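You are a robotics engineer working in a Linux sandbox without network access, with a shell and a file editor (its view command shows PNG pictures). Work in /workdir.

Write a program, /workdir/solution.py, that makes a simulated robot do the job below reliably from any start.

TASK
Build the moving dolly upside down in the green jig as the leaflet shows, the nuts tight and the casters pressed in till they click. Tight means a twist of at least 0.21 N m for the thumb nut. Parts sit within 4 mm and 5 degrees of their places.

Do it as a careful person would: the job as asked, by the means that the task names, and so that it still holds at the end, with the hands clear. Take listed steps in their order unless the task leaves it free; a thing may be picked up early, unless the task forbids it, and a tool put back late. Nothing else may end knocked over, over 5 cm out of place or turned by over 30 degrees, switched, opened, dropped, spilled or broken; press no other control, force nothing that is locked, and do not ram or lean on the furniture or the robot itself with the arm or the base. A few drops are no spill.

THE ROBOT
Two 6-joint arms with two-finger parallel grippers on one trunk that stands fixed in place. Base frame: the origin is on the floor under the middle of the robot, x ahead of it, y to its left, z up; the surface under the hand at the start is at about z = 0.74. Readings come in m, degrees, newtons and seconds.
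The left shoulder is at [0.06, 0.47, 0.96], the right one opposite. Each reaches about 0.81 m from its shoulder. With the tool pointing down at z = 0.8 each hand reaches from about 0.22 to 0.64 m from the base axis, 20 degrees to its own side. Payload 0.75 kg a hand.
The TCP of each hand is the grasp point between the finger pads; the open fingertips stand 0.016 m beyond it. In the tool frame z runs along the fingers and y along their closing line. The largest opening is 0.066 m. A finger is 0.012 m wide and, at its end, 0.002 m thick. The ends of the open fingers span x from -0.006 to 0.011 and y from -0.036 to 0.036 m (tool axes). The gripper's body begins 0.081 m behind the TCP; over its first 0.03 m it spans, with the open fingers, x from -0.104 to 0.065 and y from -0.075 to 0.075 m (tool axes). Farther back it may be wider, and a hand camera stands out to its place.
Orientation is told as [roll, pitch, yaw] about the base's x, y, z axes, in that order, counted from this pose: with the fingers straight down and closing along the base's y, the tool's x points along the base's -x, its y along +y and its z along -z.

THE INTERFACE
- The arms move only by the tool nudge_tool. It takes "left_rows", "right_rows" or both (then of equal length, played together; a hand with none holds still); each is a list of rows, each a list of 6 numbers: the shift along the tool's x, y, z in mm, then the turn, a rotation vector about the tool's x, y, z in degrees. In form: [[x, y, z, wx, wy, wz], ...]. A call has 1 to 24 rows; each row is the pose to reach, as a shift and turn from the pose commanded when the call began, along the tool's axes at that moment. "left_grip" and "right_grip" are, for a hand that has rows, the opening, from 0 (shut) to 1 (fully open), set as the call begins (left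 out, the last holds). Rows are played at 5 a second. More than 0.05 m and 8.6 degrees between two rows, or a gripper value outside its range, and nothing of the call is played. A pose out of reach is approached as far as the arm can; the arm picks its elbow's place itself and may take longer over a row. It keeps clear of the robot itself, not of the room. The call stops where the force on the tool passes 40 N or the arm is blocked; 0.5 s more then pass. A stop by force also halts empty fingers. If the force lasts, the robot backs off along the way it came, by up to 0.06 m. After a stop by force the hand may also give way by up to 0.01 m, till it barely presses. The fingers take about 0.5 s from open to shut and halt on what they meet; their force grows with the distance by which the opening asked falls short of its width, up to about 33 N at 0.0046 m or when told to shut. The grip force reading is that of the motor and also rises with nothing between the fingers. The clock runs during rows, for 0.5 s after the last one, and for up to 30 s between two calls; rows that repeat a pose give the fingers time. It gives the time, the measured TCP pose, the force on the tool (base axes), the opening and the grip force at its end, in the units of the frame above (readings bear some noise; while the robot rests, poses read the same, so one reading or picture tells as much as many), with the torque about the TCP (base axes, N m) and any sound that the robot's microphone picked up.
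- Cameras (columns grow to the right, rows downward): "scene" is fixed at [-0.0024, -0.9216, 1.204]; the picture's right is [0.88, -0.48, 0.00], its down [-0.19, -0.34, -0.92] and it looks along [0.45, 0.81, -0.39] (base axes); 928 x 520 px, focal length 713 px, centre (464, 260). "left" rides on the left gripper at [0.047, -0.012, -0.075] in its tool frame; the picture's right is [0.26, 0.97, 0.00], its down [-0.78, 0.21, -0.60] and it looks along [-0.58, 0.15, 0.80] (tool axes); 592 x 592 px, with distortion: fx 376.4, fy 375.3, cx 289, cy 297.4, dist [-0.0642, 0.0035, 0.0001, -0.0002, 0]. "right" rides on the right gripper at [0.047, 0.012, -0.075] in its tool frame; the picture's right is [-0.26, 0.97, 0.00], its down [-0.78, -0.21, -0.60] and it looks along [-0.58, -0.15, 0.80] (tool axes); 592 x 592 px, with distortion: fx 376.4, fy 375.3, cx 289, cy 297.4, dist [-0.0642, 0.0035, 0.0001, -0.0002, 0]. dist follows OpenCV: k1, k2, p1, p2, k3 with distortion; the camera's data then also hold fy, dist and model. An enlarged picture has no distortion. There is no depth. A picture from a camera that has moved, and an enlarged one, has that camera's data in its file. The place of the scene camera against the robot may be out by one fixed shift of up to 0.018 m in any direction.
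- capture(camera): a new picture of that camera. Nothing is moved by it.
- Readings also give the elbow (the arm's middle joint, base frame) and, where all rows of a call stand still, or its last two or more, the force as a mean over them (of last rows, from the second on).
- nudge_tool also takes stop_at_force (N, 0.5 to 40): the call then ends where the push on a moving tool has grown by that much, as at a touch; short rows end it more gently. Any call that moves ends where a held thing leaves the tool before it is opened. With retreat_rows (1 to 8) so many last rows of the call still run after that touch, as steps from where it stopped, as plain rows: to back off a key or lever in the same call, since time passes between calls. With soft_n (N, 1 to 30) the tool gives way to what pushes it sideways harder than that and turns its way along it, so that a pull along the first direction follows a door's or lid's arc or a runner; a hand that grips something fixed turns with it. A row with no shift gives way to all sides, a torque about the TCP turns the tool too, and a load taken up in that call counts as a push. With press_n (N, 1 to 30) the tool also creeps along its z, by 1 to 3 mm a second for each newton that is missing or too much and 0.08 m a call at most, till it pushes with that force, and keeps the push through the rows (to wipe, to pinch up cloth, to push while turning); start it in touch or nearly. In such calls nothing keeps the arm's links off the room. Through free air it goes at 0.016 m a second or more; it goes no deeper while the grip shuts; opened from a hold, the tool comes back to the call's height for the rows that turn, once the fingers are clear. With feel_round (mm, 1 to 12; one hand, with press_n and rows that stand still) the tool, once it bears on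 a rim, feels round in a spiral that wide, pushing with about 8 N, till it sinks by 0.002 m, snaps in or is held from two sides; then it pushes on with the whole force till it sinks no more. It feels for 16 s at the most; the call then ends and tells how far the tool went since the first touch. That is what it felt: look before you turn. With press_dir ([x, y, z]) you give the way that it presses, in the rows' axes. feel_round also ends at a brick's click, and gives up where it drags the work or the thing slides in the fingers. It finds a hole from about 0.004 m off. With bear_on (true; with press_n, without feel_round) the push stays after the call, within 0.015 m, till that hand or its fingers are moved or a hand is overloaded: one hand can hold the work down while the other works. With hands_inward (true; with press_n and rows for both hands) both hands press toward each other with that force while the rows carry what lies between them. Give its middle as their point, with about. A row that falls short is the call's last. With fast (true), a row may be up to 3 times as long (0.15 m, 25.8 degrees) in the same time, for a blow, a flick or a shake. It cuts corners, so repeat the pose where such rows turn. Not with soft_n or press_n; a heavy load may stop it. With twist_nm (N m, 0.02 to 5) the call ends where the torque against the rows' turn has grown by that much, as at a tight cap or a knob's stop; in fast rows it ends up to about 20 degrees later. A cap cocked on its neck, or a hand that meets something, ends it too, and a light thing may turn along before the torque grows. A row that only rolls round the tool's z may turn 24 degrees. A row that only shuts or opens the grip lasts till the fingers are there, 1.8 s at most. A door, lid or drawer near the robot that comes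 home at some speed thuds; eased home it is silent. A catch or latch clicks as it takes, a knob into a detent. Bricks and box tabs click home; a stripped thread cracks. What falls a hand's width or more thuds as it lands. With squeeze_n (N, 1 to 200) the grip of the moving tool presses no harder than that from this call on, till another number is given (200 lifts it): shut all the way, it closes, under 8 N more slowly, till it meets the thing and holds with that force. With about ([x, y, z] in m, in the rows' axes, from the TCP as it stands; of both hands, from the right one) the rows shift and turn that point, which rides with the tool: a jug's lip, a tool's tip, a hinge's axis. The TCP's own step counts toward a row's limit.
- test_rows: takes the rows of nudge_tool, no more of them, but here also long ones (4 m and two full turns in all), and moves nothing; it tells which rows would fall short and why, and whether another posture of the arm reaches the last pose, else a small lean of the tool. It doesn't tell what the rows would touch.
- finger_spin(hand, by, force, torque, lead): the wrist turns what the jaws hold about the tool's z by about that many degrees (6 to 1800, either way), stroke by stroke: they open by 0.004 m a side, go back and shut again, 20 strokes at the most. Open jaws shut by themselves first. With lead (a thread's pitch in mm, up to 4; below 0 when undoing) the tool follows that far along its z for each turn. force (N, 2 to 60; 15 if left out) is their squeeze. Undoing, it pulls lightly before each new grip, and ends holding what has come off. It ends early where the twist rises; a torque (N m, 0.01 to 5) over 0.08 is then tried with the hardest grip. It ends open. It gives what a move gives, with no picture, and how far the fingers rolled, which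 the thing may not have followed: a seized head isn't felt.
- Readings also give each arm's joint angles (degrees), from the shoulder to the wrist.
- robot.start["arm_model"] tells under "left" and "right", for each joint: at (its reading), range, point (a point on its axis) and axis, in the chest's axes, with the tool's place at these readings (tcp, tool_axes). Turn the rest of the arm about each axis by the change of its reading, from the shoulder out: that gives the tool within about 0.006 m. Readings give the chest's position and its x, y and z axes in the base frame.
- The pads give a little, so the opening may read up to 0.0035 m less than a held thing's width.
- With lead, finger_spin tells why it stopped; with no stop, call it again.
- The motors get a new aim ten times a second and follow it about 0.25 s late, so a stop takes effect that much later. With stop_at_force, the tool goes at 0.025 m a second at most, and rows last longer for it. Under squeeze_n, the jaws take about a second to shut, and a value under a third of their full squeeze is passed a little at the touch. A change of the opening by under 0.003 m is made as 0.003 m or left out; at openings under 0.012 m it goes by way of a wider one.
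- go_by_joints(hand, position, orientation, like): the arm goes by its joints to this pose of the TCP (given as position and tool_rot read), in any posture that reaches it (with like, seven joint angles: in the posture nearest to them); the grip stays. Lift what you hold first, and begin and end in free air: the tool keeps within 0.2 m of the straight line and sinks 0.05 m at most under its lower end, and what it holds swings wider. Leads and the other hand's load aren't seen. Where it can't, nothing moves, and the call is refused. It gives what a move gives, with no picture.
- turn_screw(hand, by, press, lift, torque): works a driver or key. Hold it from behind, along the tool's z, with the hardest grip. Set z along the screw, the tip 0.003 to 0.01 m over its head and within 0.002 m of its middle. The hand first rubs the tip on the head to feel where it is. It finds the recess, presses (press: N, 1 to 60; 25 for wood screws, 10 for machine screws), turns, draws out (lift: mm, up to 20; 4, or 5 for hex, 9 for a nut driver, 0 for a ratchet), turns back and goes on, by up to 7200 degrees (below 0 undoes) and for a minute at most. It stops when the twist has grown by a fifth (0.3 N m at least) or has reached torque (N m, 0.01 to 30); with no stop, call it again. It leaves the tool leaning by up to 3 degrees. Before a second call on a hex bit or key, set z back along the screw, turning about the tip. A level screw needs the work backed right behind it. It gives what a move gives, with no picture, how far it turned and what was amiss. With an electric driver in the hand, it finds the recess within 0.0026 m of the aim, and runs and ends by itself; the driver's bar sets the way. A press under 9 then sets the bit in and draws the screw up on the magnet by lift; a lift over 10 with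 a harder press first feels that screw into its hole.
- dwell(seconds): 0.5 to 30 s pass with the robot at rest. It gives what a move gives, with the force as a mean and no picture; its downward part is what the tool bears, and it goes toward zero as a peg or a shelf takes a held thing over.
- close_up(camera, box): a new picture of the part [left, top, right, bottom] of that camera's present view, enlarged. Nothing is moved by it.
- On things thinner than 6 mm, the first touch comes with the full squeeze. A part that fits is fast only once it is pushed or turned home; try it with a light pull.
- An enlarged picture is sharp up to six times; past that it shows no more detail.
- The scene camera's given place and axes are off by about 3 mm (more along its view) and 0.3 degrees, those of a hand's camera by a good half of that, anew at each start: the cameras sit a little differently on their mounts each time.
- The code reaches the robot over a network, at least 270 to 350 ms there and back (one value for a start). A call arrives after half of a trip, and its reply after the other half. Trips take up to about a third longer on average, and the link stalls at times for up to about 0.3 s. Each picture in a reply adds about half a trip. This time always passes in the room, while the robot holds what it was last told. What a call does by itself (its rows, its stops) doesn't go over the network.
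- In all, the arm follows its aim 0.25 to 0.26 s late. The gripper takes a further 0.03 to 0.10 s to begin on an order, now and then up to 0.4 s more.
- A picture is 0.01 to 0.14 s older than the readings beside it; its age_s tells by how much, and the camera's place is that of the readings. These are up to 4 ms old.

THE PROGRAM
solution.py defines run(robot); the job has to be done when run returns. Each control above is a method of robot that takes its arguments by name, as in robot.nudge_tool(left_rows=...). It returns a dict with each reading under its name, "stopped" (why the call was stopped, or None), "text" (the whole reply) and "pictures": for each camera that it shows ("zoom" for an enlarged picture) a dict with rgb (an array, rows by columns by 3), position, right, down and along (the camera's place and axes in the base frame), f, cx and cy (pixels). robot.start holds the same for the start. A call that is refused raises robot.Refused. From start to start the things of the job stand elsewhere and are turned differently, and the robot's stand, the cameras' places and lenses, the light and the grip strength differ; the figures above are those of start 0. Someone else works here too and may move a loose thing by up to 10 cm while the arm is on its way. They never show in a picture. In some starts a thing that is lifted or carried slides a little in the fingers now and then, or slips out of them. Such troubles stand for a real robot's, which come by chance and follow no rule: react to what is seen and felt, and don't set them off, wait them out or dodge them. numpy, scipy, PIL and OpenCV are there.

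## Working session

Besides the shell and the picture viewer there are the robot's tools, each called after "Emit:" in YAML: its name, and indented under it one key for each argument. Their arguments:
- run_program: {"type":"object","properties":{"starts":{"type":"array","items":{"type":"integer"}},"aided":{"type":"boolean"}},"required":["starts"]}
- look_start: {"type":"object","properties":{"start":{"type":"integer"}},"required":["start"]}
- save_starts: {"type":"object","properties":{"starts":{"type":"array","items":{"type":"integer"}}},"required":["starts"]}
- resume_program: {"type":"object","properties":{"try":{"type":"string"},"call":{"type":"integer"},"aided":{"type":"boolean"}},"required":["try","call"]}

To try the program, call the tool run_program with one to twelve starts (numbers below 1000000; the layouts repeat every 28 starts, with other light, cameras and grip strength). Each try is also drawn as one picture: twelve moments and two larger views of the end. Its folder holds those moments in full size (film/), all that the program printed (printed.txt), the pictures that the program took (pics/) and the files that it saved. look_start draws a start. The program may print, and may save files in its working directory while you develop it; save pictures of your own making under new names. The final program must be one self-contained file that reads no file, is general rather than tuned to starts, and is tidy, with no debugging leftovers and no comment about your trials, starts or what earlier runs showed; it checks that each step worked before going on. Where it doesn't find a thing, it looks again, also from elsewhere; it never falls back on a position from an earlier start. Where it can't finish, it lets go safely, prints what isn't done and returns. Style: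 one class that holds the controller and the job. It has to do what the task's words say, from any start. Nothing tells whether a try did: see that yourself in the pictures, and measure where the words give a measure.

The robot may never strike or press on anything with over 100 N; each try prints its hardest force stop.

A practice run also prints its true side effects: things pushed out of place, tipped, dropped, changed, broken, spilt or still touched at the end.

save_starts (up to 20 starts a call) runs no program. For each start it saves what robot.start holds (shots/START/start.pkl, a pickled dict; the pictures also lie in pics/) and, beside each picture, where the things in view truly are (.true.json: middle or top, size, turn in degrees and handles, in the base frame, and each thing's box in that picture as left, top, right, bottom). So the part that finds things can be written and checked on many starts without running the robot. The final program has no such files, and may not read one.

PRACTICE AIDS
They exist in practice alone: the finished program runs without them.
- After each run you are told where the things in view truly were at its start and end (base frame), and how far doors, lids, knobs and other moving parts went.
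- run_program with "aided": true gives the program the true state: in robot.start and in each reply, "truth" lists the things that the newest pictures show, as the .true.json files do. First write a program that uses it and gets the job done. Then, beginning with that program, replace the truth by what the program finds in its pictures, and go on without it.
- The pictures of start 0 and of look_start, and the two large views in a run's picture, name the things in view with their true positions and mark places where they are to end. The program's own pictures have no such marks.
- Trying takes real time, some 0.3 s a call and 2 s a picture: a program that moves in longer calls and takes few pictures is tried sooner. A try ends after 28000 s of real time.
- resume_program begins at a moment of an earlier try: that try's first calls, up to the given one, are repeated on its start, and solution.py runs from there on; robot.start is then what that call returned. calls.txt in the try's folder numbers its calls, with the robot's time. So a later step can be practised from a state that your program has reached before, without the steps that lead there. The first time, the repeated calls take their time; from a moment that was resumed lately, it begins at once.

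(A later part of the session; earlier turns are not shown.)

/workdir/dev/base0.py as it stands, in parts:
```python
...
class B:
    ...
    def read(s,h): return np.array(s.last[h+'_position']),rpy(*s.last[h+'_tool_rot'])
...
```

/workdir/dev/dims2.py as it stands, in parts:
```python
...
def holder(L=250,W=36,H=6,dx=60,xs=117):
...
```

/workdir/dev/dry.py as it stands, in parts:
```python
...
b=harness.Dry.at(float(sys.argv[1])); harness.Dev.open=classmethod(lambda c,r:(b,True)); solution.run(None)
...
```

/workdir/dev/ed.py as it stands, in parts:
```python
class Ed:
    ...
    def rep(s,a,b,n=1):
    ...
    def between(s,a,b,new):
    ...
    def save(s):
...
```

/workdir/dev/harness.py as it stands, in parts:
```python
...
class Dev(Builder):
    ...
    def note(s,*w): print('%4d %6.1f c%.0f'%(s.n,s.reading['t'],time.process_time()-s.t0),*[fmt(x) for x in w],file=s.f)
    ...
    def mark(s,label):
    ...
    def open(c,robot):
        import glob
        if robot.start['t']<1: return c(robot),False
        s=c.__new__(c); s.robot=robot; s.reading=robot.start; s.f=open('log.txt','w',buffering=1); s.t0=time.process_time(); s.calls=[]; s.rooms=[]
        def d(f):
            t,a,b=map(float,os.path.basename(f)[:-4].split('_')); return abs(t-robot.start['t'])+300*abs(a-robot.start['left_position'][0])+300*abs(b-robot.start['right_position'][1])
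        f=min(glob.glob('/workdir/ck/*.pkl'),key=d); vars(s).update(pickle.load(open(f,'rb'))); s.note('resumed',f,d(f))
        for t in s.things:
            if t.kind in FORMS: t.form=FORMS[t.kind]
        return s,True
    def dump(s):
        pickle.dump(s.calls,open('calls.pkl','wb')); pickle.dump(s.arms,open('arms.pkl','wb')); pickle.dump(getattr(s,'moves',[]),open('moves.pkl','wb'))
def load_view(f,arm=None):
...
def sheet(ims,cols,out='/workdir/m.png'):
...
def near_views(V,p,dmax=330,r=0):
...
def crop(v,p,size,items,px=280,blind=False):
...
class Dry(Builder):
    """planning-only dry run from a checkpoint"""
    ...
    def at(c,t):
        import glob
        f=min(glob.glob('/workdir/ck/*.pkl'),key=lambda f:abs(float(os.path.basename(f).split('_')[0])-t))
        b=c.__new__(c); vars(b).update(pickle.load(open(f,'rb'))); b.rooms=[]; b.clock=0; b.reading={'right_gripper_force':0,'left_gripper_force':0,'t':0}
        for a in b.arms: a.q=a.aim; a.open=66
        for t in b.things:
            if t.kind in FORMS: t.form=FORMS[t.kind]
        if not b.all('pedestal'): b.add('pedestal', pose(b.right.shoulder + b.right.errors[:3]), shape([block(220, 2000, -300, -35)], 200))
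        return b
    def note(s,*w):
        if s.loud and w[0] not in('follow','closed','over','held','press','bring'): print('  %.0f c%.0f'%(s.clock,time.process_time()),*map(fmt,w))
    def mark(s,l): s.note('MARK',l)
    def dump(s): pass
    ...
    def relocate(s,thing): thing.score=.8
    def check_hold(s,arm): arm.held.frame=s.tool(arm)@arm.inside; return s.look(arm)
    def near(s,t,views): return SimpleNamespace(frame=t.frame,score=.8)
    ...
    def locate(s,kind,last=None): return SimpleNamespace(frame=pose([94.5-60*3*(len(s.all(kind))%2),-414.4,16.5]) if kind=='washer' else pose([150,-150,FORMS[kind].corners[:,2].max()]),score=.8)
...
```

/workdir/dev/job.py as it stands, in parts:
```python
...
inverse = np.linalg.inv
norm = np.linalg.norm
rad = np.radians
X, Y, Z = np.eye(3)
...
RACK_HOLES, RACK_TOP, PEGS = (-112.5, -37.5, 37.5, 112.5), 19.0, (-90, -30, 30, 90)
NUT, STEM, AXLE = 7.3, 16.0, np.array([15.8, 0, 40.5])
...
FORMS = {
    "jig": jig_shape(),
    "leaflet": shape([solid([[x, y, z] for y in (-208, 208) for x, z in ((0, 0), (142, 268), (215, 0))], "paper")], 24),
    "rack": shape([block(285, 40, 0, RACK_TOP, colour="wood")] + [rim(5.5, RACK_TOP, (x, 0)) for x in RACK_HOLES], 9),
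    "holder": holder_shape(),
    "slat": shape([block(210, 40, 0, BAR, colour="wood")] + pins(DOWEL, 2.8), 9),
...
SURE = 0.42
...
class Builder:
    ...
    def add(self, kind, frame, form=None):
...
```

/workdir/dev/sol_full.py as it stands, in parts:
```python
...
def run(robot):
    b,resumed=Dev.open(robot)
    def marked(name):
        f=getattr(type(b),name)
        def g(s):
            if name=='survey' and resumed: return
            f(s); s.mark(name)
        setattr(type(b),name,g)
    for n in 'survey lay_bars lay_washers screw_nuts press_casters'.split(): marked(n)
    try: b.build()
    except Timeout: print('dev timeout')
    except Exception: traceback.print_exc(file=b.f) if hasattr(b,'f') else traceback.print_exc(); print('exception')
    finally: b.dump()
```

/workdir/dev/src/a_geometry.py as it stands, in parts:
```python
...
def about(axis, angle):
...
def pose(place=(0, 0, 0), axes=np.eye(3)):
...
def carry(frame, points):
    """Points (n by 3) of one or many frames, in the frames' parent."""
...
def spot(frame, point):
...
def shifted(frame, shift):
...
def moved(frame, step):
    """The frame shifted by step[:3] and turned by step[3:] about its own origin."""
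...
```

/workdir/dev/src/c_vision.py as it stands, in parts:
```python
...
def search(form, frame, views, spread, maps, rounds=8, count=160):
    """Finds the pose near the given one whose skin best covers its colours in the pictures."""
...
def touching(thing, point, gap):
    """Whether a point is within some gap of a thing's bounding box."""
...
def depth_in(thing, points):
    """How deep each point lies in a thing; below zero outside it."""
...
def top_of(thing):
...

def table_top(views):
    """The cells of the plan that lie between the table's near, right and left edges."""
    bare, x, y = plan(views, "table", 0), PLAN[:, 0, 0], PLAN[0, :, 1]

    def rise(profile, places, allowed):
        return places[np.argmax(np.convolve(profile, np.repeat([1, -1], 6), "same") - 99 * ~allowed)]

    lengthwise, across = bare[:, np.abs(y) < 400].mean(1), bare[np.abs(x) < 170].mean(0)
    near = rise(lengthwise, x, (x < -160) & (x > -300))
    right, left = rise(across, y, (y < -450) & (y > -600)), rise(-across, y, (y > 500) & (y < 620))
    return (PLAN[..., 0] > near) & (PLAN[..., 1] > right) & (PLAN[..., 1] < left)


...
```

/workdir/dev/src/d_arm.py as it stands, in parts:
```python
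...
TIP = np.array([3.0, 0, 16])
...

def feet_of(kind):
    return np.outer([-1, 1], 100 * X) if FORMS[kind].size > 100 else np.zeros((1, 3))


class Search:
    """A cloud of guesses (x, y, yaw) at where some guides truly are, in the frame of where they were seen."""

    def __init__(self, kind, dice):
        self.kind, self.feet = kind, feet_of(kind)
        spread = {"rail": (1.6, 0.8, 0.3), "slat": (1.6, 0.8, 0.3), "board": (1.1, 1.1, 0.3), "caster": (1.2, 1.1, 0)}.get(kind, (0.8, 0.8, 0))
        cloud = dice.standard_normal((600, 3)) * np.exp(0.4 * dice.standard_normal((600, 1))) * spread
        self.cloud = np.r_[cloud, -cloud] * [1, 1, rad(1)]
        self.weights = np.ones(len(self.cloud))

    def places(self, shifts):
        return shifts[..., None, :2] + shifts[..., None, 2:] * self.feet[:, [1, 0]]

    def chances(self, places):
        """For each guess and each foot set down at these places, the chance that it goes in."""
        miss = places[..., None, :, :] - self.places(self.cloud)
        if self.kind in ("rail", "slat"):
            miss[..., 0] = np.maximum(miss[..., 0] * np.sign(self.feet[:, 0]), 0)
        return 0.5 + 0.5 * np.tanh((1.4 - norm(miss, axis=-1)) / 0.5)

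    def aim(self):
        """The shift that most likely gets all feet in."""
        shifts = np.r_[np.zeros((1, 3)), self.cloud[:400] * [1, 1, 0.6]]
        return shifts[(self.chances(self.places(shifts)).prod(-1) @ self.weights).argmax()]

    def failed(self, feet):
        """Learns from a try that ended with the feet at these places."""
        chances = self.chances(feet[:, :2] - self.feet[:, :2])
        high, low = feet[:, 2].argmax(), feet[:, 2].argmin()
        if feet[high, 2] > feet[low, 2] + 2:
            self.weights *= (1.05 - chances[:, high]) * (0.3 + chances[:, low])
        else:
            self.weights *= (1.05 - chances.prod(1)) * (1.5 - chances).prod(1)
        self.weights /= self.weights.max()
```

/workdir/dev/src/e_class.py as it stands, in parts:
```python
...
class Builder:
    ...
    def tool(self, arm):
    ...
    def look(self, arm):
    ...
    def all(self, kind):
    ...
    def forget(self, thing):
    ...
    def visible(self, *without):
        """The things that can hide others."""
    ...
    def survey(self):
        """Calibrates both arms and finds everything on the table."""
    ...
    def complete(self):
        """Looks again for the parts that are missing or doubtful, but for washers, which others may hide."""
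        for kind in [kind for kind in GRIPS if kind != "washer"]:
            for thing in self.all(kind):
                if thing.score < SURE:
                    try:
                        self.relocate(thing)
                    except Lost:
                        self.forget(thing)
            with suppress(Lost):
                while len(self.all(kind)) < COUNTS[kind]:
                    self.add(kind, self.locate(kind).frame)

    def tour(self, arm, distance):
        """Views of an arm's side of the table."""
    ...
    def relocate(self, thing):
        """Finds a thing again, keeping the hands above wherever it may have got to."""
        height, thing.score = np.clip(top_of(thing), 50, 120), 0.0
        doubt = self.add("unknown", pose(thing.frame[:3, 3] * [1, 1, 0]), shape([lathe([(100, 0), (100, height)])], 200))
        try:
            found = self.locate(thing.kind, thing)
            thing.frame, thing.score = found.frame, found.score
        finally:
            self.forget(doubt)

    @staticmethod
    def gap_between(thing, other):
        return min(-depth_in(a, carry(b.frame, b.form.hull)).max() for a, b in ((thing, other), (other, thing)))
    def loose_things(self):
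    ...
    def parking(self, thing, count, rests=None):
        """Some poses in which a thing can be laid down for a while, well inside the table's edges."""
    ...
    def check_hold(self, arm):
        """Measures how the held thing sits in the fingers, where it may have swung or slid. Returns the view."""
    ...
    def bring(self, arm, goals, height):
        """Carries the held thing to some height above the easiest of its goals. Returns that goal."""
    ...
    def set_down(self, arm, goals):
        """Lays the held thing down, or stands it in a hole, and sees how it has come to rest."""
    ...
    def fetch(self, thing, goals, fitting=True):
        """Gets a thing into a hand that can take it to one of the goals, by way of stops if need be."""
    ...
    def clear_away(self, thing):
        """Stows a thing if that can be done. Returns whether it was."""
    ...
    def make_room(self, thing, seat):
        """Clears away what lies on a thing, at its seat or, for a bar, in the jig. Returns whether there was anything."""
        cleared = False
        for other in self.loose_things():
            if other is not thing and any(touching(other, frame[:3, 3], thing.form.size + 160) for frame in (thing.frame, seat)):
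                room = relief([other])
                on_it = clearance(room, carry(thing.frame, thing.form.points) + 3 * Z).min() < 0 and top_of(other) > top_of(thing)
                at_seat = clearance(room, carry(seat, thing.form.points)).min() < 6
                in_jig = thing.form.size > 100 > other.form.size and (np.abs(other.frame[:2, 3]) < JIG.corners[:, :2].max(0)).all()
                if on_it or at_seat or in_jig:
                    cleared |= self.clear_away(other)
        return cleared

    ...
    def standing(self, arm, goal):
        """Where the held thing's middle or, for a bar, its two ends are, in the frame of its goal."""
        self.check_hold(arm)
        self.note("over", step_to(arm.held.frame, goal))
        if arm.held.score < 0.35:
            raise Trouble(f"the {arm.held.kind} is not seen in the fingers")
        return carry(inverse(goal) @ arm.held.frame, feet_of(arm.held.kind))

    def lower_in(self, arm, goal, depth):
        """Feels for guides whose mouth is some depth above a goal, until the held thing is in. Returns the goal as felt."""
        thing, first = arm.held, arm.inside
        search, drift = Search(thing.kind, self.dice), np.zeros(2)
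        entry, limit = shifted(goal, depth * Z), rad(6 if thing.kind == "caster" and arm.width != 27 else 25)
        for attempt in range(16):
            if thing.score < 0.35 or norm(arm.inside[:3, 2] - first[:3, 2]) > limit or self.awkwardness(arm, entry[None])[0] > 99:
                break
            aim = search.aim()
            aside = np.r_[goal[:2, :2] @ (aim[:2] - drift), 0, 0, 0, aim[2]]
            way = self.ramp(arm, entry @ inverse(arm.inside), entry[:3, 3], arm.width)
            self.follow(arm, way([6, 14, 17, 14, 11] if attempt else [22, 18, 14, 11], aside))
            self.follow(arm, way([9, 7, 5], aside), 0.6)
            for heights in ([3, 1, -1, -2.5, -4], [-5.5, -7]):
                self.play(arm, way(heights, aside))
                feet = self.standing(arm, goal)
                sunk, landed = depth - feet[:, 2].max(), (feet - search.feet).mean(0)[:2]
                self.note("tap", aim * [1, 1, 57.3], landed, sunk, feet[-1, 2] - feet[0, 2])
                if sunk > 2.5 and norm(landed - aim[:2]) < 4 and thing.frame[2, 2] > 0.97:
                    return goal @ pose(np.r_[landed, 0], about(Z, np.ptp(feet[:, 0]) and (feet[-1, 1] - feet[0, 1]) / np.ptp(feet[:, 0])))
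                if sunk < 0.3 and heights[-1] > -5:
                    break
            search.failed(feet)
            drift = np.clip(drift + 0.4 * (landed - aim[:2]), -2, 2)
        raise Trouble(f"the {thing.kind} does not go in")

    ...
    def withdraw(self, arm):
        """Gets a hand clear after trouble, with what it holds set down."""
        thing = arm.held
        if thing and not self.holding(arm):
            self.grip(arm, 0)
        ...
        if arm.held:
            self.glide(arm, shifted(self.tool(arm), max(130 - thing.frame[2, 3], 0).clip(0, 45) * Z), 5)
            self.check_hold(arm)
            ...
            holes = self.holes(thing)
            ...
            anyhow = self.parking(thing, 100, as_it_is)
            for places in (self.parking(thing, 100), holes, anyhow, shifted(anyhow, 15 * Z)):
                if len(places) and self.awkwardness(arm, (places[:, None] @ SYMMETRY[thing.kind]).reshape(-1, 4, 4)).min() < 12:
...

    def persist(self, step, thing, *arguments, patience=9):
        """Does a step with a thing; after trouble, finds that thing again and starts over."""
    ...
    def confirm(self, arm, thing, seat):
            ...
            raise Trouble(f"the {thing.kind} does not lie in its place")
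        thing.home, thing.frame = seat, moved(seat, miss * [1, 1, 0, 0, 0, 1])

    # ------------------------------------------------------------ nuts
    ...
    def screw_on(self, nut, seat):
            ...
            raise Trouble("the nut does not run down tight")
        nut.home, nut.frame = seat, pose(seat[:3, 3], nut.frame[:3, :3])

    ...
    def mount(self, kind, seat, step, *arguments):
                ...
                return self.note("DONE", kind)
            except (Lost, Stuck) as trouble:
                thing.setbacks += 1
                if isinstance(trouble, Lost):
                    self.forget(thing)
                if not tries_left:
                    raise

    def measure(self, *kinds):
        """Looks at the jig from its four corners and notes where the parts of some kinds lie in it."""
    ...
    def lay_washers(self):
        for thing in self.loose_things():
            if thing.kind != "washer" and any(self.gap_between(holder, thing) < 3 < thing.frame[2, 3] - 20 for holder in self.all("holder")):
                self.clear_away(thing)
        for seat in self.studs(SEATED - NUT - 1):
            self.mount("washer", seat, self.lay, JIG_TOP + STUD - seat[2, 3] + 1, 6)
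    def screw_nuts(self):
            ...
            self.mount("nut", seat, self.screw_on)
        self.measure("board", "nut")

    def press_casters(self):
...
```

```bash
cd /workdir/dev; cat > /tmp/e5.py <<'EOF'
from ed import Ed
e=Ed('d_arm.py')
e.between('def feet_of(',None,'''def feet_of(kind):
    """The points with which a kind meets its guides."""
    return np.outer([-1, 1], 100 * X) if FORMS[kind].size > 100 else FORMS[kind].corners[:, 2].min() * Z[None]


class Search:
    """A cloud of guesses (x, y, yaw) at where some guides truly are, from where they were seen."""

    def __init__(self, kind, dice):
        self.ends, self.lengthwise = feet_of(kind)[:, 0], kind in ("rail", "slat")
        spread = (1.6, 0.8, 0.3) if self.lengthwise else (1.1, 1.1, 0.3) if kind in ("board", "caster") else (0.8, 0.8, 0)
        cloud = dice.standard_normal((600, 3)) * np.exp(0.35 * dice.standard_normal((600, 1))) * spread
        self.cloud = np.clip(np.r_[cloud, -cloud], -4.5, 4.5) * [1, 1, rad(1) * self.ends.any()]
        self.weights = np.ones(len(self.cloud))

    def places(self, shifts):
        return shifts[..., None, :2] + shifts[..., None, 2:] * np.outer(self.ends, [0, 1])

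    def chances(self, places):
        """For each guess and each foot set down this far from its seen place, the chance that it goes in."""
        miss = places[..., None, :, :] - self.places(self.cloud)
        if self.lengthwise:
            miss[..., 0] = np.maximum(miss[..., 0] * np.sign(self.ends), 0)
        return 0.5 + 0.5 * np.tanh((1.4 - norm(miss, axis=-1)) / 0.5)

    def aim(self):
        """The shift that most likely gets all feet in."""
        shifts = np.r_[np.zeros((1, 3)), self.cloud[:400] * [0.9, 0.9, 0.6]]
        return shifts[(self.chances(self.places(shifts)).prod(-1) @ self.weights).argmax()]

    def failed(self, feet):
        """Learns from a try; of two feet, a much lower one has probably gone in."""
        chances, high, low = self.chances(feet[:, :2]), feet[:, 2].argmax(), feet[:, 2].argmin()
        if feet[high, 2] > feet[low, 2] + 2:
            self.weights *= (1.1 - chances[:, high]) * (0.3 + chances[:, low])
        else:
            self.weights *= (1.15 - chances.prod(1)) * (2 - chances).prod(1)
        self.weights /= self.weights.max()


''')
e.save()
e=Ed('c_vision.py')
e.rep('''def table_top(''','''def middle_of(thing):
    return spot(thing.frame, thing.form.points.mean(0))


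def table_top(''').save()
e=Ed('e_class.py')
e.rep('top_of(other) > top_of(thing)','middle_of(other)[2] > middle_of(thing)[2]')
e.rep('''        for thing in self.loose_things():
            if thing.kind != "washer" and any(self.gap_between(holder, thing) < 3 < thing.frame[2, 3] - 20 for holder in self.all("holder")):
                self.clear_away(thing)
''','''        for holder in self.all("holder"):
            pegs = carry(holder.frame, np.array([[x, 0, 17] for x in PEGS]))
            for thing in self.loose_things():
                if thing.kind != "washer" and depth_in(thing, pegs).max() > -13:
                    self.clear_away(thing)
''')
e.rep('self.measure("board", "nut")\n','self.measure("board")\n')
e.rep('''            thing.frame, thing.score = found.frame, found.score
        finally:
''','''            thing.frame, thing.score = found.frame, found.score
        except Lost:
            self.forget(thing)
            raise
        finally:
''')
e.rep('''                    try:
                        self.relocate(thing)
                    except Lost:
                        self.forget(thing)
''','''                    with suppress(Lost):
                        self.relocate(thing)
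''')
e.rep('''        except Lost:
            self.forget(thing)
        except Stuck:
            thing.setbacks += 1
            return False
        return True
''','''        except (Lost, Stuck):
            thing.setbacks += 1
            return False
        return True
''')
e.rep('''            except (Lost, Stuck) as trouble:
                thing.setbacks += 1
                if isinstance(trouble, Lost):
                    self.forget(thing)
''','''            except (Lost, Stuck):
                thing.setbacks += 1
''')
e.rep('''        """Where the held thing's middle or, for a bar, its two ends are, in the frame of its goal."""
''','''        """How far the held thing's feet are from where they would be at a goal, along the goal's axes."""
''')
e.rep('''        return carry(inverse(goal) @ arm.held.frame, feet_of(arm.held.kind))
''','''        feet = feet_of(arm.held.kind)
        return carry(inverse(goal) @ arm.held.frame, feet) - feet
''')
e.rep('(feet - search.feet).mean(0)[:2]','feet.mean(0)[:2]')
e.rep('about(Z, np.ptp(feet[:, 0]) and (feet[-1, 1] - feet[0, 1]) / np.ptp(feet[:, 0])))','about(Z, (feet[-1, 1] - feet[0, 1]) / 200))')
e.rep('max(130 - thing.frame[2, 3], 0).clip(0, 45) * Z','np.clip(140 - spot(self.tool(arm), TIP)[2], 0, 45) * Z')
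e.rep('holes, anyhow, shifted(anyhow, 15 * Z)):','holes, anyhow, shifted(anyhow, 4 * Z), shifted(anyhow, 15 * Z)):')
e.rep('''        thing.home, thing.frame = seat, moved(seat, miss * [1, 1, 0, 0, 0, 1])
''','''        thing.home, thing.frame, thing.score = seat, moved(seat, miss * [1, 1, 0, 0, 0, 1]), 1.0
''')
e.rep('nut.home, nut.frame = seat, pose(seat[:3, 3], nut.frame[:3, :3])','nut.home, nut.frame, nut.score = seat, pose(seat[:3, 3], nut.frame[:3, :3]), 1.0')
e.save()
EOF
PYTHONPATH=. python3 /tmp/e5.py
python3 - <<'EOF'
import re
p='/workdir/dev/harness.py'; s=open(p).read()
s=s.replace("        for t in s.things:\n            if t.kind in FORMS: t.form=FORMS[t.kind]\n","        for t in s.things:\n            if t.kind in FORMS: t.form=FORMS[t.kind]\n            t.setbacks=getattr(t,'setbacks',0)\n")
s=s.replace("        for t in b.things:\n            if t.kind in FORMS: t.form=FORMS[t.kind]\n","        for t in b.things:\n            if t.kind in FORMS: t.form=FORMS[t.kind]\n            t.setbacks=getattr(t,'setbacks',0)\n")
s=s.replace("def check_hold(s,arm): arm.held.frame=s.tool(arm)@arm.inside; return s.look(arm)","def check_hold(s,arm): arm.held.frame=s.tool(arm)@arm.inside; arm.held.score=.7; return s.look(arm)")
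s=s.replace("'press','bring')","'press','bring','tap','measured')")
open(p,'w').write(s)
p='/workdir/dev/sol_full.py'; s=open(p).read().replace("lay_bars lay_washers","lay_bars lay_boards lay_washers"); open(p,'w').write(s)
EOF
cd /workdir; cp dev/sol_full.py solution.py; (time python3 dev/dry.py 136.3) > /tmp/a.txt 2>&1 & (cd /workdir; time python3 dev/dry.py 132.1) > /tmp/b.txt 2>&1; wait; grep -E 'plans|TROUBLE|clear|Error|real|File|Stopped|Maximum' /tmp/a.txt | cut -c1-100 | tr '\n' ';' ; echo; echo; grep -E 'plans|TROUBLE|clear|Error|real|File|Stopped|Maximum' /tmp/b.txt | cut -c1-100 | tr '\n' ';'
```

```text
  0 c2 plans 0.00 0.00 False 0;  33 c4 plans 39.74 26.66 False 0;  63 c6 plans 0.00 0.00 False 0;  93 c7 plans 0.38 0.38 False 0;  153 c10 plans 14.00 8.61 False 0;  186 c11 plans 0.42 0.42 False 0;  224 c11 plans 0.61 0.61 False 0;  290 c12 clear caster <-97.5 -360.4 12.5 | -61.4 17.1 -142.8>;  290 c16 plans inf 28.43 False 0;  327 c17 plans 5.07 5.07 False 0;  360 c23 plans 10.36 10.36 False 0;  394 c24 plans 1.99 1.99 False 0;  429 c25 plans 0.94 0.94 False 0;  461 c26 plans 2.47 2.47 False 0;  492 c31 plans 7.41 7.41 False 0;  749 c32 plans 1.81 1.81 False 0;  888 c34 plans 0.45 0.45 False 0;  1026 c35 plans 0.50 0.50 False 0;  1180 c41 plans inf 23.35 False 0;  1212 c46 plans inf 19.14 False 0;  1249 c46 plans 3.94 3.94 False 0;  1294 c47 plans 0.89 0.89 False 0;  1338 c51 plans inf 11.49 False 0;  1367 c55 plans inf 8.49 False 0;  1405 c55 plans 0.22 0.22 False 0;  1445 c59 plans inf 10.43 False 0;  1485 c60 plans 0.22 0.22 False 0;Maximum res 200.76;real	1m0.867s;

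  0 c2 plans 3.33 3.33 False 0;  37 c4 plans 22.49 17.54 False 0;  72 c5 plans 0.03 0.03 False 0;  103 c6 plans 0.11 0.11 False 0;  162 c9 plans 10.16 8.63 False 0;  195 c10 plans 0.41 0.41 False 0;  233 c11 plans 0.57 0.57 False 0;  299 c11 clear caster <115.4 -373.7 13.6 | -64.7 16.6 151.9>;  299 c12 plans 2.61 2.61 False 0;  335 c18 plans 10.29 10.29 False 0;  369 c19 plans 2.69 2.69 False 0;  407 c25 plans 9.28 9.28 False 0;  442 c26 plans 2.39 2.39 False 0;  475 c27 plans 5.20 5.20 False 0;  733 c28 plans 0.88 0.88 False 0;  865 c30 plans 1.65 1.65 False 0;  997 c31 plans 6.31 6.31 False 0;  1156 c37 plans inf 12.27 False 0;  1198 c37 plans 1.88 1.88 False 0;  1243 c42 plans inf 12.44 False 0;  1278 c46 plans inf 9.44 False 0;  1319 c47 plans 1.17 1.17 False 0;  1360 c47 plans 0.23 0.23 False 0;  1405 c52 plans inf 12.40 False 0;  1442 c56 plans inf 8.46 False 0;  1476 c56 plans 0.22 0.22 False 0;Maximum res 200.556;real	0m57.838s;
```

```bash
cd /workdir; cat > solution.py <<'EOF'
import sys; sys.path.insert(0,'/workdir/dev')
from harness import *
def job(b):
    b.survey(); b.mark('survey')
    holder=b.all('holder')[0]; pegs=carry(holder.frame,np.array([[x,0,17] for x in PEGS]))
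    for thing in b.loose_things():
        if thing.kind!='washer' and depth_in(thing,pegs).max()>-13: b.clear_away(thing)
    while len(b.all('washer'))<4: b.add('washer',b.locate('washer').frame)
    for w in b.all('washer'):
        if w.score<SURE: b.relocate(w)
        b.note('WASHER',w.frame,w.score)
    b.mark('washers')
    for w in b.all('washer')[::-1][:2]:
        def down(w):
            arm=b.fetch(w,pose([[0,-100,57]])); b.withdraw(arm)
        try:
            b.persist(down,w,patience=3); b.note('FLAT',w.frame,w.score)
            def up(w):
                arm=b.fetch(w,pose([[0,-100,57]])); b.bring(arm,pose([[0,-100,57]]),0); b.check_hold(arm); b.note('UP',arm.inside); b.withdraw(arm)
            b.persist(up,w,patience=3)
        except Trouble as t: b.note('GAVE UP',t); [b.withdraw(a) for a in b.arms]
    b.mark('flat')
    nut=min(b.all('nut'),key=lambda n:norm(n.frame[:2,3]-[-50,-150]))
    for flip in (np.pi,0):
        def over(nut):
            goals=b.parking(nut,40,pose(NUT*Z,about(X,flip))[None]); b.set_down(b.fetch(nut,goals,fitting=not flip),goals)
        try: b.persist(over,nut,patience=4); b.note('NUT AT',nut.frame,nut.score)
        except Trouble as t: b.note('GAVE UP',t); [b.withdraw(a) for a in b.arms]
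def run(robot):
    b,resumed=Dev.open(robot); b.limit=900
    try: job(b)
    except Timeout: print('dev timeout')
    except Exception: traceback.print_exc(file=b.f); print('exception')
    finally: b.dump()
EOF
```

```text
(no output)
```

Emit:
run_program:
  starts: [10,7]

```text
start 10: the program ran to its end; ended at 901 s after 437 calls; force stops 0; side effects: none; picture: runs/033_start10/film.png
truly, at the start (base frame, m): middle slat middle [0.61, -0.028, 0.759], turned -2.0 degrees; carpeted rail middle [0.378, -0.335, 0.767], turned 89.0 degrees; long board middle [0.493, 0.133, 0.749], turned 1.0 degrees; carpeted rail middle [0.434, 0.318, 0.767], turned 95.0 degrees; long board middle [0.505, 0.227, 0.749], turned -176.0 degrees; washer middle [0.36, -0.493, 0.757], turned -90.0 degrees; washer middle [0.42, -0.493, 0.757], turned -90.0 degrees; washer middle [0.496, -0.491, 0.753], turned -95.0 degrees; washer middle [0.54, -0.492, 0.76], turned -41.0 degrees; thumb nut middle [0.732, -0.398, 0.747], turned -110.0 degrees; caster middle [0.561, -0.298, 0.755], turned 120.0 degrees; thumb nut middle [0.331, -0.269, 0.747], turned 61.0 degrees; caster middle [0.462, -0.258, 0.755], turned 28.0 degrees; thumb nut middle [0.657, -0.375, 0.747], turned 142.0 degrees; caster middle [0.676, -0.49, 0.755], turned 117.0 degrees; thumb nut middle [0.266, -0.17, 0.747], turned -174.0 degrees
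truly, at the end (base frame, m): middle slat middle [0.297, 0.214, 0.759], turned 0.0 degrees; carpeted rail middle [0.378, -0.335, 0.767], turned 89.0 degrees; long board middle [0.493, 0.133, 0.749], turned 1.0 degrees; carpeted rail middle [0.434, 0.318, 0.767], turned 95.0 degrees; long board middle [0.505, 0.227, 0.749], turned -176.0 degrees; washer middle [0.36, -0.493, 0.757], turned -90.0 degrees; washer middle [0.42, -0.493, 0.757], turned -90.0 degrees; washer middle [0.403, -0.27, 0.741], turned -41.0 degrees; washer middle [0.523, -0.336, 0.741], turned -27.0 degrees; thumb nut middle [0.621, -0.124, 0.747], turned -93.0 degrees; caster middle [0.564, -0.394, 0.776], turned 60.0 degrees; thumb nut middle [0.613, -0.468, 0.747], turned 92.0 degrees; caster middle [0.41, -0.401, 0.776], turned -120.0 degrees; thumb nut middle [0.598, -0.222, 0.747], turned 150.0 degrees; caster middle [0.484, -0.398, 0.776], turned 180.0 degrees; thumb nut middle [0.266, -0.17, 0.747], turned -174.0 degrees
dev timeout

start 7: the program ran to its end; ended at 901 s after 445 calls; force stops 0; side effects: dolly board0 is still touched; picture: runs/033_start7/film.png
truly, at the start (base frame, m): middle slat middle [0.596, -0.033, 0.759], turned 2.0 degrees; carpeted rail middle [0.375, -0.302, 0.767], turned -83.0 degrees; long board middle [0.433, 0.144, 0.749], turned 3.0 degrees; carpeted rail middle [0.5, 0.34, 0.767], turned 87.0 degrees; long board middle [0.551, 0.252, 0.749], turned 2.0 degrees; washer middle [0.376, -0.497, 0.753], turned -97.0 degrees; washer middle [0.42, -0.493, 0.757], turned -90.0 degrees; washer middle [0.48, -0.493, 0.757], turned -90.0 degrees; washer middle [0.54, -0.493, 0.757], turned -90.0 degrees; thumb nut middle [0.561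, -0.454, 0.747], turned -36.0 degrees; caster middle [0.306, -0.507, 0.756], turned 158.0 degrees; thumb nut middle [0.455, -0.46, 0.747], turned 100.0 degrees; caster middle [0.554, -0.262, 0.755], turned 69.0 degrees; thumb nut middle [0.57, -0.529, 0.747], turned 174.0 degrees; caster middle [0.351, -0.45, 0.76], turned -141.0 degrees; thumb nut middle [0.559, -0.33, 0.747], turned 60.0 degrees
truly, at the end (base frame, m): 
dev timeout
```

```bash
cd /workdir; for r in 10 7; do echo == $r; W=110 dev/lg 033_start$r 'clear|fetch|TROUBLE|WASHER|FLAT|UP|GAVE|NUT AT|closed|held washer|MARK|heard|Error' | sed -E 's/fetch (\w+) (\w+) <[^|]*\| ([^>]*)>/F \1 \2 \3/; s/(held washer \S+ \S+).*\[/\1 [/'; done
```

```text
== 10
64 132s MARK survey call 64
64 132s clear caster <115.6 -372.9 14.0 | -64.7 16.7 152.2>
64 132s F caster right -173.4 -37.8 85.9 35.00 <-107.2 -319.3 27.0 | 0.0 0.0 0.0>
71 160s closed 33.60 27.40 [-0.1 0.6 -0.6 | 0.27 -0.18 0.11]
134 270s WASHER <-24.9 -414.2 17.0 | -0.1 -1.1 0.0> 0.79
134 270s WASHER <-84.9 -414.4 16.4 | 1.2 -1.5 0.0> 0.76
134 270s WASHER <95.6 -415.0 17.0 | 0.5 0.4 1.0> 1.00
134 270s WASHER <50.0 -412.4 13.5 | -3.8 21.7 3.0> 1.00
134 270s MARK washers call 134
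134 270s F washer right -180.0 10.0 -165.0 26.00 <0.0 -100.0 57.0 | 0.0 0.0 0.0>
141 285s closed 23.20 26.90 [-1.1 0.5 0.5 | -0.35 0.07 -0.17]
143 287s held washer 23.20 0.64 [0.5 -0.7 0.7 | -1.31 -0.95 0.62]
145 291s held washer 23.20 0.67 [-0.0 -0.0 0.3 | -0.16 0.41 0.16]
147 295s held washer 23.20 0.72 [-0.0 -0.0 0.2 | -0.05 -0.08 0.49]
152 303s FLAT <95.5 -369.2 3.3 | -2.0 7.2 40.7> 0.78
152 303s F washer right 180.0 0.0 15.0 26.00 <0.0 -100.0 57.0 | 0.0 0.0 0.0>
160 325s closed 23.40 27.50 [-2.9 -0.3 1.2 | -0.01 0.73 -0.01]
162 327s held washer 23.40 0.75 [2.8 0.1 -0.6 | 4.66 -3.34 0.53]
164 331s held washer 23.40 0.72 [0.2 0.3 0.6 | 1.22 -0.45 0.81]
164 331s UP <3.0 -0.0 14.7 | -178.1 6.3 13.7>
166 335s held washer 23.40 0.72 [0.0 0.1 0.2 | 0.22 -0.03 0.97]
168 338s held washer 23.40 0.76 [-0.0 -0.1 -0.1 | -0.17 0.10 0.59]
173 346s F washer right 180.0 0.0 180.0 26.00 <0.0 -100.0 57.0 | 0.0 0.0 0.0>
179 359s closed 24.90 26.40 [-0.6 0.2 -0.5 | -0.04 0.03 -0.23]
181 361s held washer 24.90 0.65 [0.1 -0.2 0.8 | -0.28 -0.16 -0.57]
183 365s held washer 24.90 0.65 [0.1 0.0 -0.2 | -0.36 -0.49 -0.34]
185 368s held washer 24.90 0.67 [-0.1 -0.0 0.3 | 0.04 0.91 0.29]
190 376s FLAT <79.2 -373.4 2.1 | -0.3 -0.0 -1.3> 0.75
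190 376s F washer right 180.0 0.0 -90.0 26.00 <0.0 -100.0 57.0 | 0.0 0.0 0.0>
197 394s closed 24.90 27.00 [-1.3 -0.4 1.5 | 0.04 0.37 -0.14]
199 397s held washer 24.90 0.72 [1.4 0.1 0.3 | 0.85 -0.46 0.44]
201 401s held washer 23.40 0.67 [0.1 3.0 -0.2 | 0.67 -0.08 -0.07]
201 401s UP <0.4 -0.1 14.3 | -178.4 0.2 -90.2>
203 404s held washer 23.40 0.71 [0.0 0.1 -0.2 | -0.12 0.13 0.50]
205 409s held washer 23.40 0.77 [-0.1 -0.2 0.4 | -0.56 -0.34 0.89]
210 417s MARK flat call 210
210 417s F nut right 180.0 0.0 144.0 27.70 <-93.6 -201.9 7.3 | 0.0 0.0 -150.0>
216 433s closed 27.90 27.10 [-0.6 -1.1 -0.3 | -0.19 -0.17 0.12]
232 464s F nut right 180.0 48.0 -60.0 27.70 <172.3 -403.4 13.8 | 90.0 0.0 180.0>
239 482s closed 25.80 27.30 [-0.5 -0.7 0.3 | 0.17 -0.03 -0.05]
248 498s F nut right 0.0 -50.0 -72.0 27.70 <172.9 -339.9 7.3 | 180.0 0.0 0.0>
255 514s closed 25.80 27.40 [0.6 -0.1 -1.1 | -0.13 -0.14 -0.12]
265 532s NUT AT <169.0 -389.7 8.5 | 179.6 -0.0 148.5> 0.48
265 532s clear rail <-66.8 -257.0 -0.7 | -0.1 0.0 -1.1>
265 532s TROUBLE the rail cannot be cleared away
265 532s clear slat <166.0 50.4 -0.4 | -0.4 0.0 87.9>
265 532s F slat right -172.2 39.7 -175.0 40.00 <-149.5 300.5 0.0 | 0.0 0.0 90.0>
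271 548s closed 39.90 27.30 [-0.7 -1.1 -0.7 | -0.17 0.15 0.22]
280 564s F slat left 180.0 10.0 180.0 40.00 <178.9 -20.6 0.0 | 0.0 0.0 90.0>
288 584s closed 39.30 26.80 [0.8 1.3 0.2 | -0.07 -0.04 -0.19]
297 596s clear caster <105.4 -230.7 16.0 | 92.4 0.5 119.9>
297 596s F caster right -90.0 84.8 -180.0 35.00 <146.2 -185.3 16.5 | 93.5 0.0 -30.0>
304 616s closed 34.00 26.40 [0.4 -1.0 -0.1 | 0.03 -0.23 -0.11]
314 635s F caster right 172.7 -44.8 -84.8 35.00 <-32.2 -319.3 27.0 | 0.0 0.0 0.0>
321 652s closed 34.00 27.20 [-0.8 -0.2 0.3 | -0.06 -0.19 0.12]
334 675s clear caster <6.3 -168.2 16.0 | 93.2 0.2 28.2>
334 675s F caster right 172.7 -44.8 -84.8 35.00 <-32.2 -319.3 27.0 | 0.0 0.0 0.0>
340 690s closed 33.80 26.60 [0.8 -0.7 -0.8 | -0.18 -0.10 -0.07]
353 715s clear caster <219.3 -421.5 14.8 | 92.1 0.5 117.3>
353 715s F caster right 19.4 -74.1 71.3 35.00 <143.9 -245.7 16.5 | 93.5 0.0 150.0>
359 730s closed 34.40 26.50 [-0.8 0.3 0.1 | -0.08 -0.15 0.06]
370 756s F caster right -160.6 74.1 108.7 35.00 <172.4 -115.1 16.5 | 93.5 0.0 -15.0>
377 773s closed 34.00 26.80 [-0.7 -0.8 -0.9 | -0.12 0.25 0.05]
386 788s F caster right 171.6 -51.7 -83.4 35.00 <42.8 -319.2 27.0 | 0.0 0.0 0.0>
393 803s closed 34.00 26.80 [-1.5 -0.2 0.2 | 0.26 -0.12 -0.24]
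406 829s clear nut <287.2 -319.5 7.4 | -0.4 0.1 13.9>
406 829s F nut right 180.0 30.0 180.0 27.70 <72.5 -363.6 13.8 | 90.0 0.0 0.0>
412 844s closed 27.40 27.40 [-0.3 0.9 0.0 | -0.30 -0.05 -0.30]
421 859s clear nut <212.3 -296.6 7.0 | -0.1 0.0 -17.2>
421 859s F nut right 180.0 -10.0 -0.0 27.70 <178.2 -216.4 7.3 | 0.0 0.0 0.0>
427 875s closed 26.40 27.20 [-0.9 -0.6 -0.7 | -0.11 0.02 0.13]
436 889s clear washer <79.0 -258.0 1.3 | 0.7 -0.2 -0.1>
436 889s F washer right 180.0 0.0 105.0 26.00 <171.2 366.0 1.0 | 0.0 0.0 120.0>
== 7
65 135s MARK survey call 65
65 135s clear caster <-98.8 -359.2 12.3 | -62.3 15.8 -142.3>
65 135s TROUBLE the caster cannot be cleared away
91 201s WASHER <-25.4 -415.6 16.7 | -1.9 0.6 -0.0> 0.78
91 201s WASHER <94.4 -415.6 16.6 | -0.6 0.0 -0.0> 0.77
91 201s WASHER <34.5 -415.5 16.8 | -0.5 0.6 -0.0> 0.76
91 201s WASHER <-140.9 -399.8 28.2 | 1.6 17.7 -2.1> 1.00
91 201s MARK washers call 91
91 201s F washer right 180.0 20.0 150.0 26.00 <0.0 -100.0 57.0 | 0.0 0.0 0.0>
94 216s TROUBLE the washer is not where it was
102 231s F washer right 180.0 -10.0 150.0 26.00 <0.0 -100.0 57.0 | 0.0 0.0 0.0>
109 251s closed 0.00 23.80 [-1.4 0.3 2.6 | -0.31 0.07 0.17]
111 255s TROUBLE the fingers missed the washer
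176 382s TROUBLE a washer is not to be found
176 382s GAVE UP a washer is not to be found
176 382s F washer right 180.0 0.0 180.0 26.00 <0.0 -100.0 57.0 | 0.0 0.0 0.0>
183 402s closed 24.80 31.30 [-0.0 0.6 0.1 | 0.18 -0.18 -0.11]
185 404s held washer 24.80 0.62 [1.1 -0.7 -1.1 | -0.56 -1.50 0.43]
187 408s held washer 24.80 0.58 [-0.0 0.0 -0.1 | -0.39 -1.34 -0.30]
189 413s held washer 24.80 0.73 [-0.2 0.0 0.5 | -0.50 1.19 -0.11]
194 420s FLAT <67.0 -230.4 1.1 | -0.2 -1.1 43.8> 0.73
194 420s F washer right 180.0 0.0 165.0 26.00 <0.0 -100.0 57.0 | 0.0 0.0 0.0>
201 437s closed 23.20 31.90 [-1.8 1.2 1.4 | 0.06 0.02 0.08]
203 440s held washer 23.20 0.68 [1.7 -1.1 -0.1 | -0.26 0.26 0.02]
205 443s held washer 23.20 0.66 [-0.3 -0.2 0.7 | -0.60 1.30 0.60]
205 443s UP <3.4 0.1 14.0 | -179.4 -1.7 164.3>
207 447s held washer 23.20 0.65 [0.1 0.0 -0.2 | 0.20 0.00 0.56]
209 452s held washer 23.20 0.71 [0.1 0.0 -0.1 | -1.22 -0.55 0.68]
214 460s MARK flat call 214
214 460s F nut right -180.0 -40.0 -96.0 27.70 <-128.7 280.6 13.8 | 90.0 0.0 -15.0>
220 477s closed 27.00 31.40 [-0.6 0.2 0.0 | 0.31 0.20 0.21]
238 515s F nut left 0.0 40.0 -72.0 27.70 <-100.9 310.2 7.3 | 180.0 0.0 0.0>
244 528s closed 26.00 31.80 [-1.4 2.1 -1.1 | 0.26 0.36 0.04]
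254 547s NUT AT <-98.0 291.7 7.9 | -178.1 -3.0 -1.8> 0.65
254 547s clear board <-13.6 221.0 -0.4 | -0.9 0.0 3.3>
254 547s F board left 180.0 0.0 180.0 50.00 <119.9 256.4 0.0 | 0.0 0.0 0.0>
260 562s closed 49.80 32.00 [-1.6 0.8 0.1 | 0.05 -0.05 -0.21]
269 576s clear board <110.6 329.5 -1.5 | 0.8 0.8 2.6>
269 576s F board left 180.0 0.0 180.0 50.00 <15.2 344.2 0.0 | 0.0 0.0 0.0>
275 588s closed 49.80 31.90 [0.3 0.5 -1.0 | 0.23 0.05 -0.05]
284 602s clear rail <53.6 418.2 -0.4 | -0.6 -0.1 176.9>
284 602s TROUBLE the rail cannot be cleared away
284 602s clear board <61.3 237.8 -0.9 | -0.1 0.1 -0.3>
284 602s F board left 180.0 0.0 180.0 50.00 <154.1 261.2 0.0 | 0.0 0.0 0.0>
290 615s closed 49.80 32.20 [-0.4 0.3 -0.6 | -0.11 0.13 -0.15]
299 629s clear board <15.9 343.3 -1.0 | -0.0 0.2 -0.1>
299 629s F board left 180.0 0.0 180.0 50.00 <179.0 274.1 0.0 | 0.0 0.0 0.0>
305 642s closed 49.80 32.00 [-1.9 -0.2 0.1 | -0.02 0.04 0.03]
314 656s clear rail <53.6 418.2 -0.4 | -0.6 -0.1 176.9>
314 656s F rail left 180.0 0.0 -0.0 56.00 <-19.9 399.8 0.0 | 0.0 0.0 0.0>
320 669s closed 55.50 31.90 [-1.1 0.5 -0.4 | -0.04 0.24 0.20]
329 682s clear board <-4.9 203.5 -0.5 | 0.1 0.1 0.1>
329 682s F board left 180.0 10.0 180.0 50.00 <124.4 221.6 0.0 | 0.0 0.0 0.0>
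335 695s closed 49.80 32.20 [-0.6 0.6 0.1 | 0.18 0.07 -0.14]
350 722s clear board <91.3 295.6 -0.7 | 2.1 0.1 -0.0>
350 722s F board left 180.0 -10.0 -0.0 50.00 <177.3 283.1 0.0 | 0.0 0.0 0.0>
356 734s closed 50.00 31.50 [-0.4 -0.2 -0.4 | -0.26 -0.14 0.25]
365 748s clear rail <-14.3 391.6 -1.8 | -1.8 0.0 179.9>
365 748s F rail left 180.0 0.0 -0.0 56.00 <171.2 394.3 0.0 | 0.0 0.0 0.0>
372 765s closed 55.50 32.10 [-0.3 -0.1 0.4 | 0.04 -0.13 0.15]
387 791s clear board <75.7 213.7 -0.9 | -1.3 -0.2 0.3>
387 791s F board left 180.0 0.0 -0.0 50.00 <-147.2 331.0 0.0 | 0.0 0.0 90.0>
393 804s closed 49.80 32.30 [-2.2 0.6 -0.5 | 0.25 0.38 -0.01]
402 818s clear board <173.1 327.4 -1.2 | 0.1 0.4 -0.1>
402 818s F board left 180.0 -10.0 -0.0 50.00 <87.1 276.5 0.0 | 0.0 0.0 0.0>
408 830s closed 49.80 31.90 [0.2 -0.0 0.4 | 0.07 -0.20 0.06]
417 844s clear rail <118.1 397.7 -1.5 | -0.4 -0.3 -179.9>
417 844s F rail left 180.0 0.0 -0.0 56.00 <13.4 396.5 0.0 | 0.0 0.0 0.0>
424 862s closed 55.50 32.00 [-0.2 0.5 -1.1 | -0.02 0.07 0.08]
433 876s clear board <-7.4 206.6 -0.7 | -0.0 0.3 0.3>
433 876s F board left 180.0 -10.0 180.0 50.00 <116.2 220.0 0.0 | 0.0 0.0 0.0>
439 888s closed 49.80 31.90 [-1.2 -0.3 -0.2 | -0.03 -0.11 -0.13]
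```

```bash
cd /workdir; tail -1 runs/033_start10/log.txt | cut -c1-60; tail -1 runs/033_start7/log.txt | cut -c1-60; W=120 dev/lg 033_start7 '^ *(6[0-9]|7[0-9]|8[0-9]|9[01]) ' | grep -v follow | tail -32; cat > dev/ck.py <<'EOF'
import sys,glob; sys.path.insert(0,'/workdir/dev')
from harness import *
def look(run,ck,p,size,count=3,px=420,span=(0,9999),kinds=None):
    b=Dry.at(ck); p=np.array(p,float)
    V=[load_view(f) for f in sorted(glob.glob(f'/workdir/runs/{run}/v*.pkl')) if span[0]<=int(f[-8:-4])<=span[1]]
    V=sorted(near_views(V,p,450),key=lambda v:norm(v.frame[:3,3]-p))[:count]
    items=[(t.form,t.frame) for t in b.visible() if touching(t,p,size/2)]
    sheet([crop(v,p,size,items,px) for v in V],3); return b
EOF
cd dev; python3 -c "
from ck import *
b=look('033_start7',135.2,[-100,-390,15],200,span=(0,92))"; ls -t ../ck | head
```

```text
 436  889.2 c99 fetch washer right <0.8 -2.9 16.0 | 180.0 0.
 444  899.0 c119 follow [0.1 2.0 -1.4 | 0.26 0.33 0.11]
65 135s rack <4.5 -320.7 -0.2 | -0.2 -0.1 0.1> 0.73
65 135s rail <-69.8 -225.2 -0.3 | -0.2 -0.0 6.6> 0.66
65 135s rail <53.6 418.2 -0.4 | -0.6 -0.1 176.9> 0.57
65 135s slat <151.2 44.7 -0.3 | -0.4 0.2 91.8> 0.72
65 135s holder <4.6 -415.7 -0.1 | -0.2 -0.1 0.1> 0.40
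65 135s caster <92.6 -183.0 15.8 | 92.3 -0.3 69.0> 0.62
65 135s caster <198.8 -415.2 15.5 | 91.9 0.8 110.9> 0.60
65 135s caster <-142.2 -446.2 16.0 | 90.6 7.3 157.4> 0.59
65 135s caster <-98.8 -359.2 12.3 | -62.3 15.8 -142.3> 0.54
65 135s nut <9.7 -382.7 7.0 | 0.6 0.6 10.0> 0.64
65 135s nut <115.3 -377.1 6.9 | 0.5 -0.3 16.9> 0.63
65 135s nut <113.5 -252.9 7.0 | 0.7 -0.2 8.5> 0.62
65 135s nut <124.9 -451.8 7.0 | 0.3 -0.6 11.6> 0.61
65 135s washer <-25.4 -415.6 16.7 | -1.9 0.6 -0.0> 0.78
65 135s washer <94.4 -415.6 16.6 | -0.6 0.0 -0.0> 0.77
65 135s washer <34.5 -415.5 16.8 | -0.5 0.6 -0.0> 0.76
65 135s MARK survey call 65
65 135s clear caster <-98.8 -359.2 12.3 | -62.3 15.8 -142.3>
65 135s plans inf inf False 0
65 135s plans inf inf True 0
65 135s plans inf inf False 0
65 135s plans inf inf True 0
65 135s TROUBLE the caster cannot be cleared away
91 201s locate washer 0.25 <-79.4 -414.7 11.3 | -24.4 4.1 -4.6>
91 201s locate washer 0.48 <-140.9 -399.8 28.2 | 1.6 17.7 -2.1>
91 201s WASHER <-25.4 -415.6 16.7 | -1.9 0.6 -0.0> 0.78
91 201s WASHER <94.4 -415.6 16.6 | -0.6 0.0 -0.0> 0.77
91 201s WASHER <34.5 -415.5 16.8 | -0.5 0.6 -0.0> 0.76
91 201s WASHER <-140.9 -399.8 28.2 | 1.6 17.7 -2.1> 1.00
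91 201s MARK washers call 91
91 201s plans 12.28 12.28 False 0
91 201s fetch washer right <-3.0 1.8 13.2 | 180.0 20.0 150.0> 26.00 <0.0 -100.0 57.0 | 0.0 0.0 0.0>
460.5_0.25_-0.45.pkl
417.0_0.25_-0.34.pkl
270.9_0.36_-0.51.pkl
201.5_0.37_-0.50.pkl
135.6_0.36_-0.50.pkl
132.1_0.35_-0.51.pkl
2045.1_0.25_-0.23.pkl
1909.4_0.25_-0.22.pkl
1906.8_0.25_-0.22.pkl
1564.5_0.25_-0.18.pkl
```

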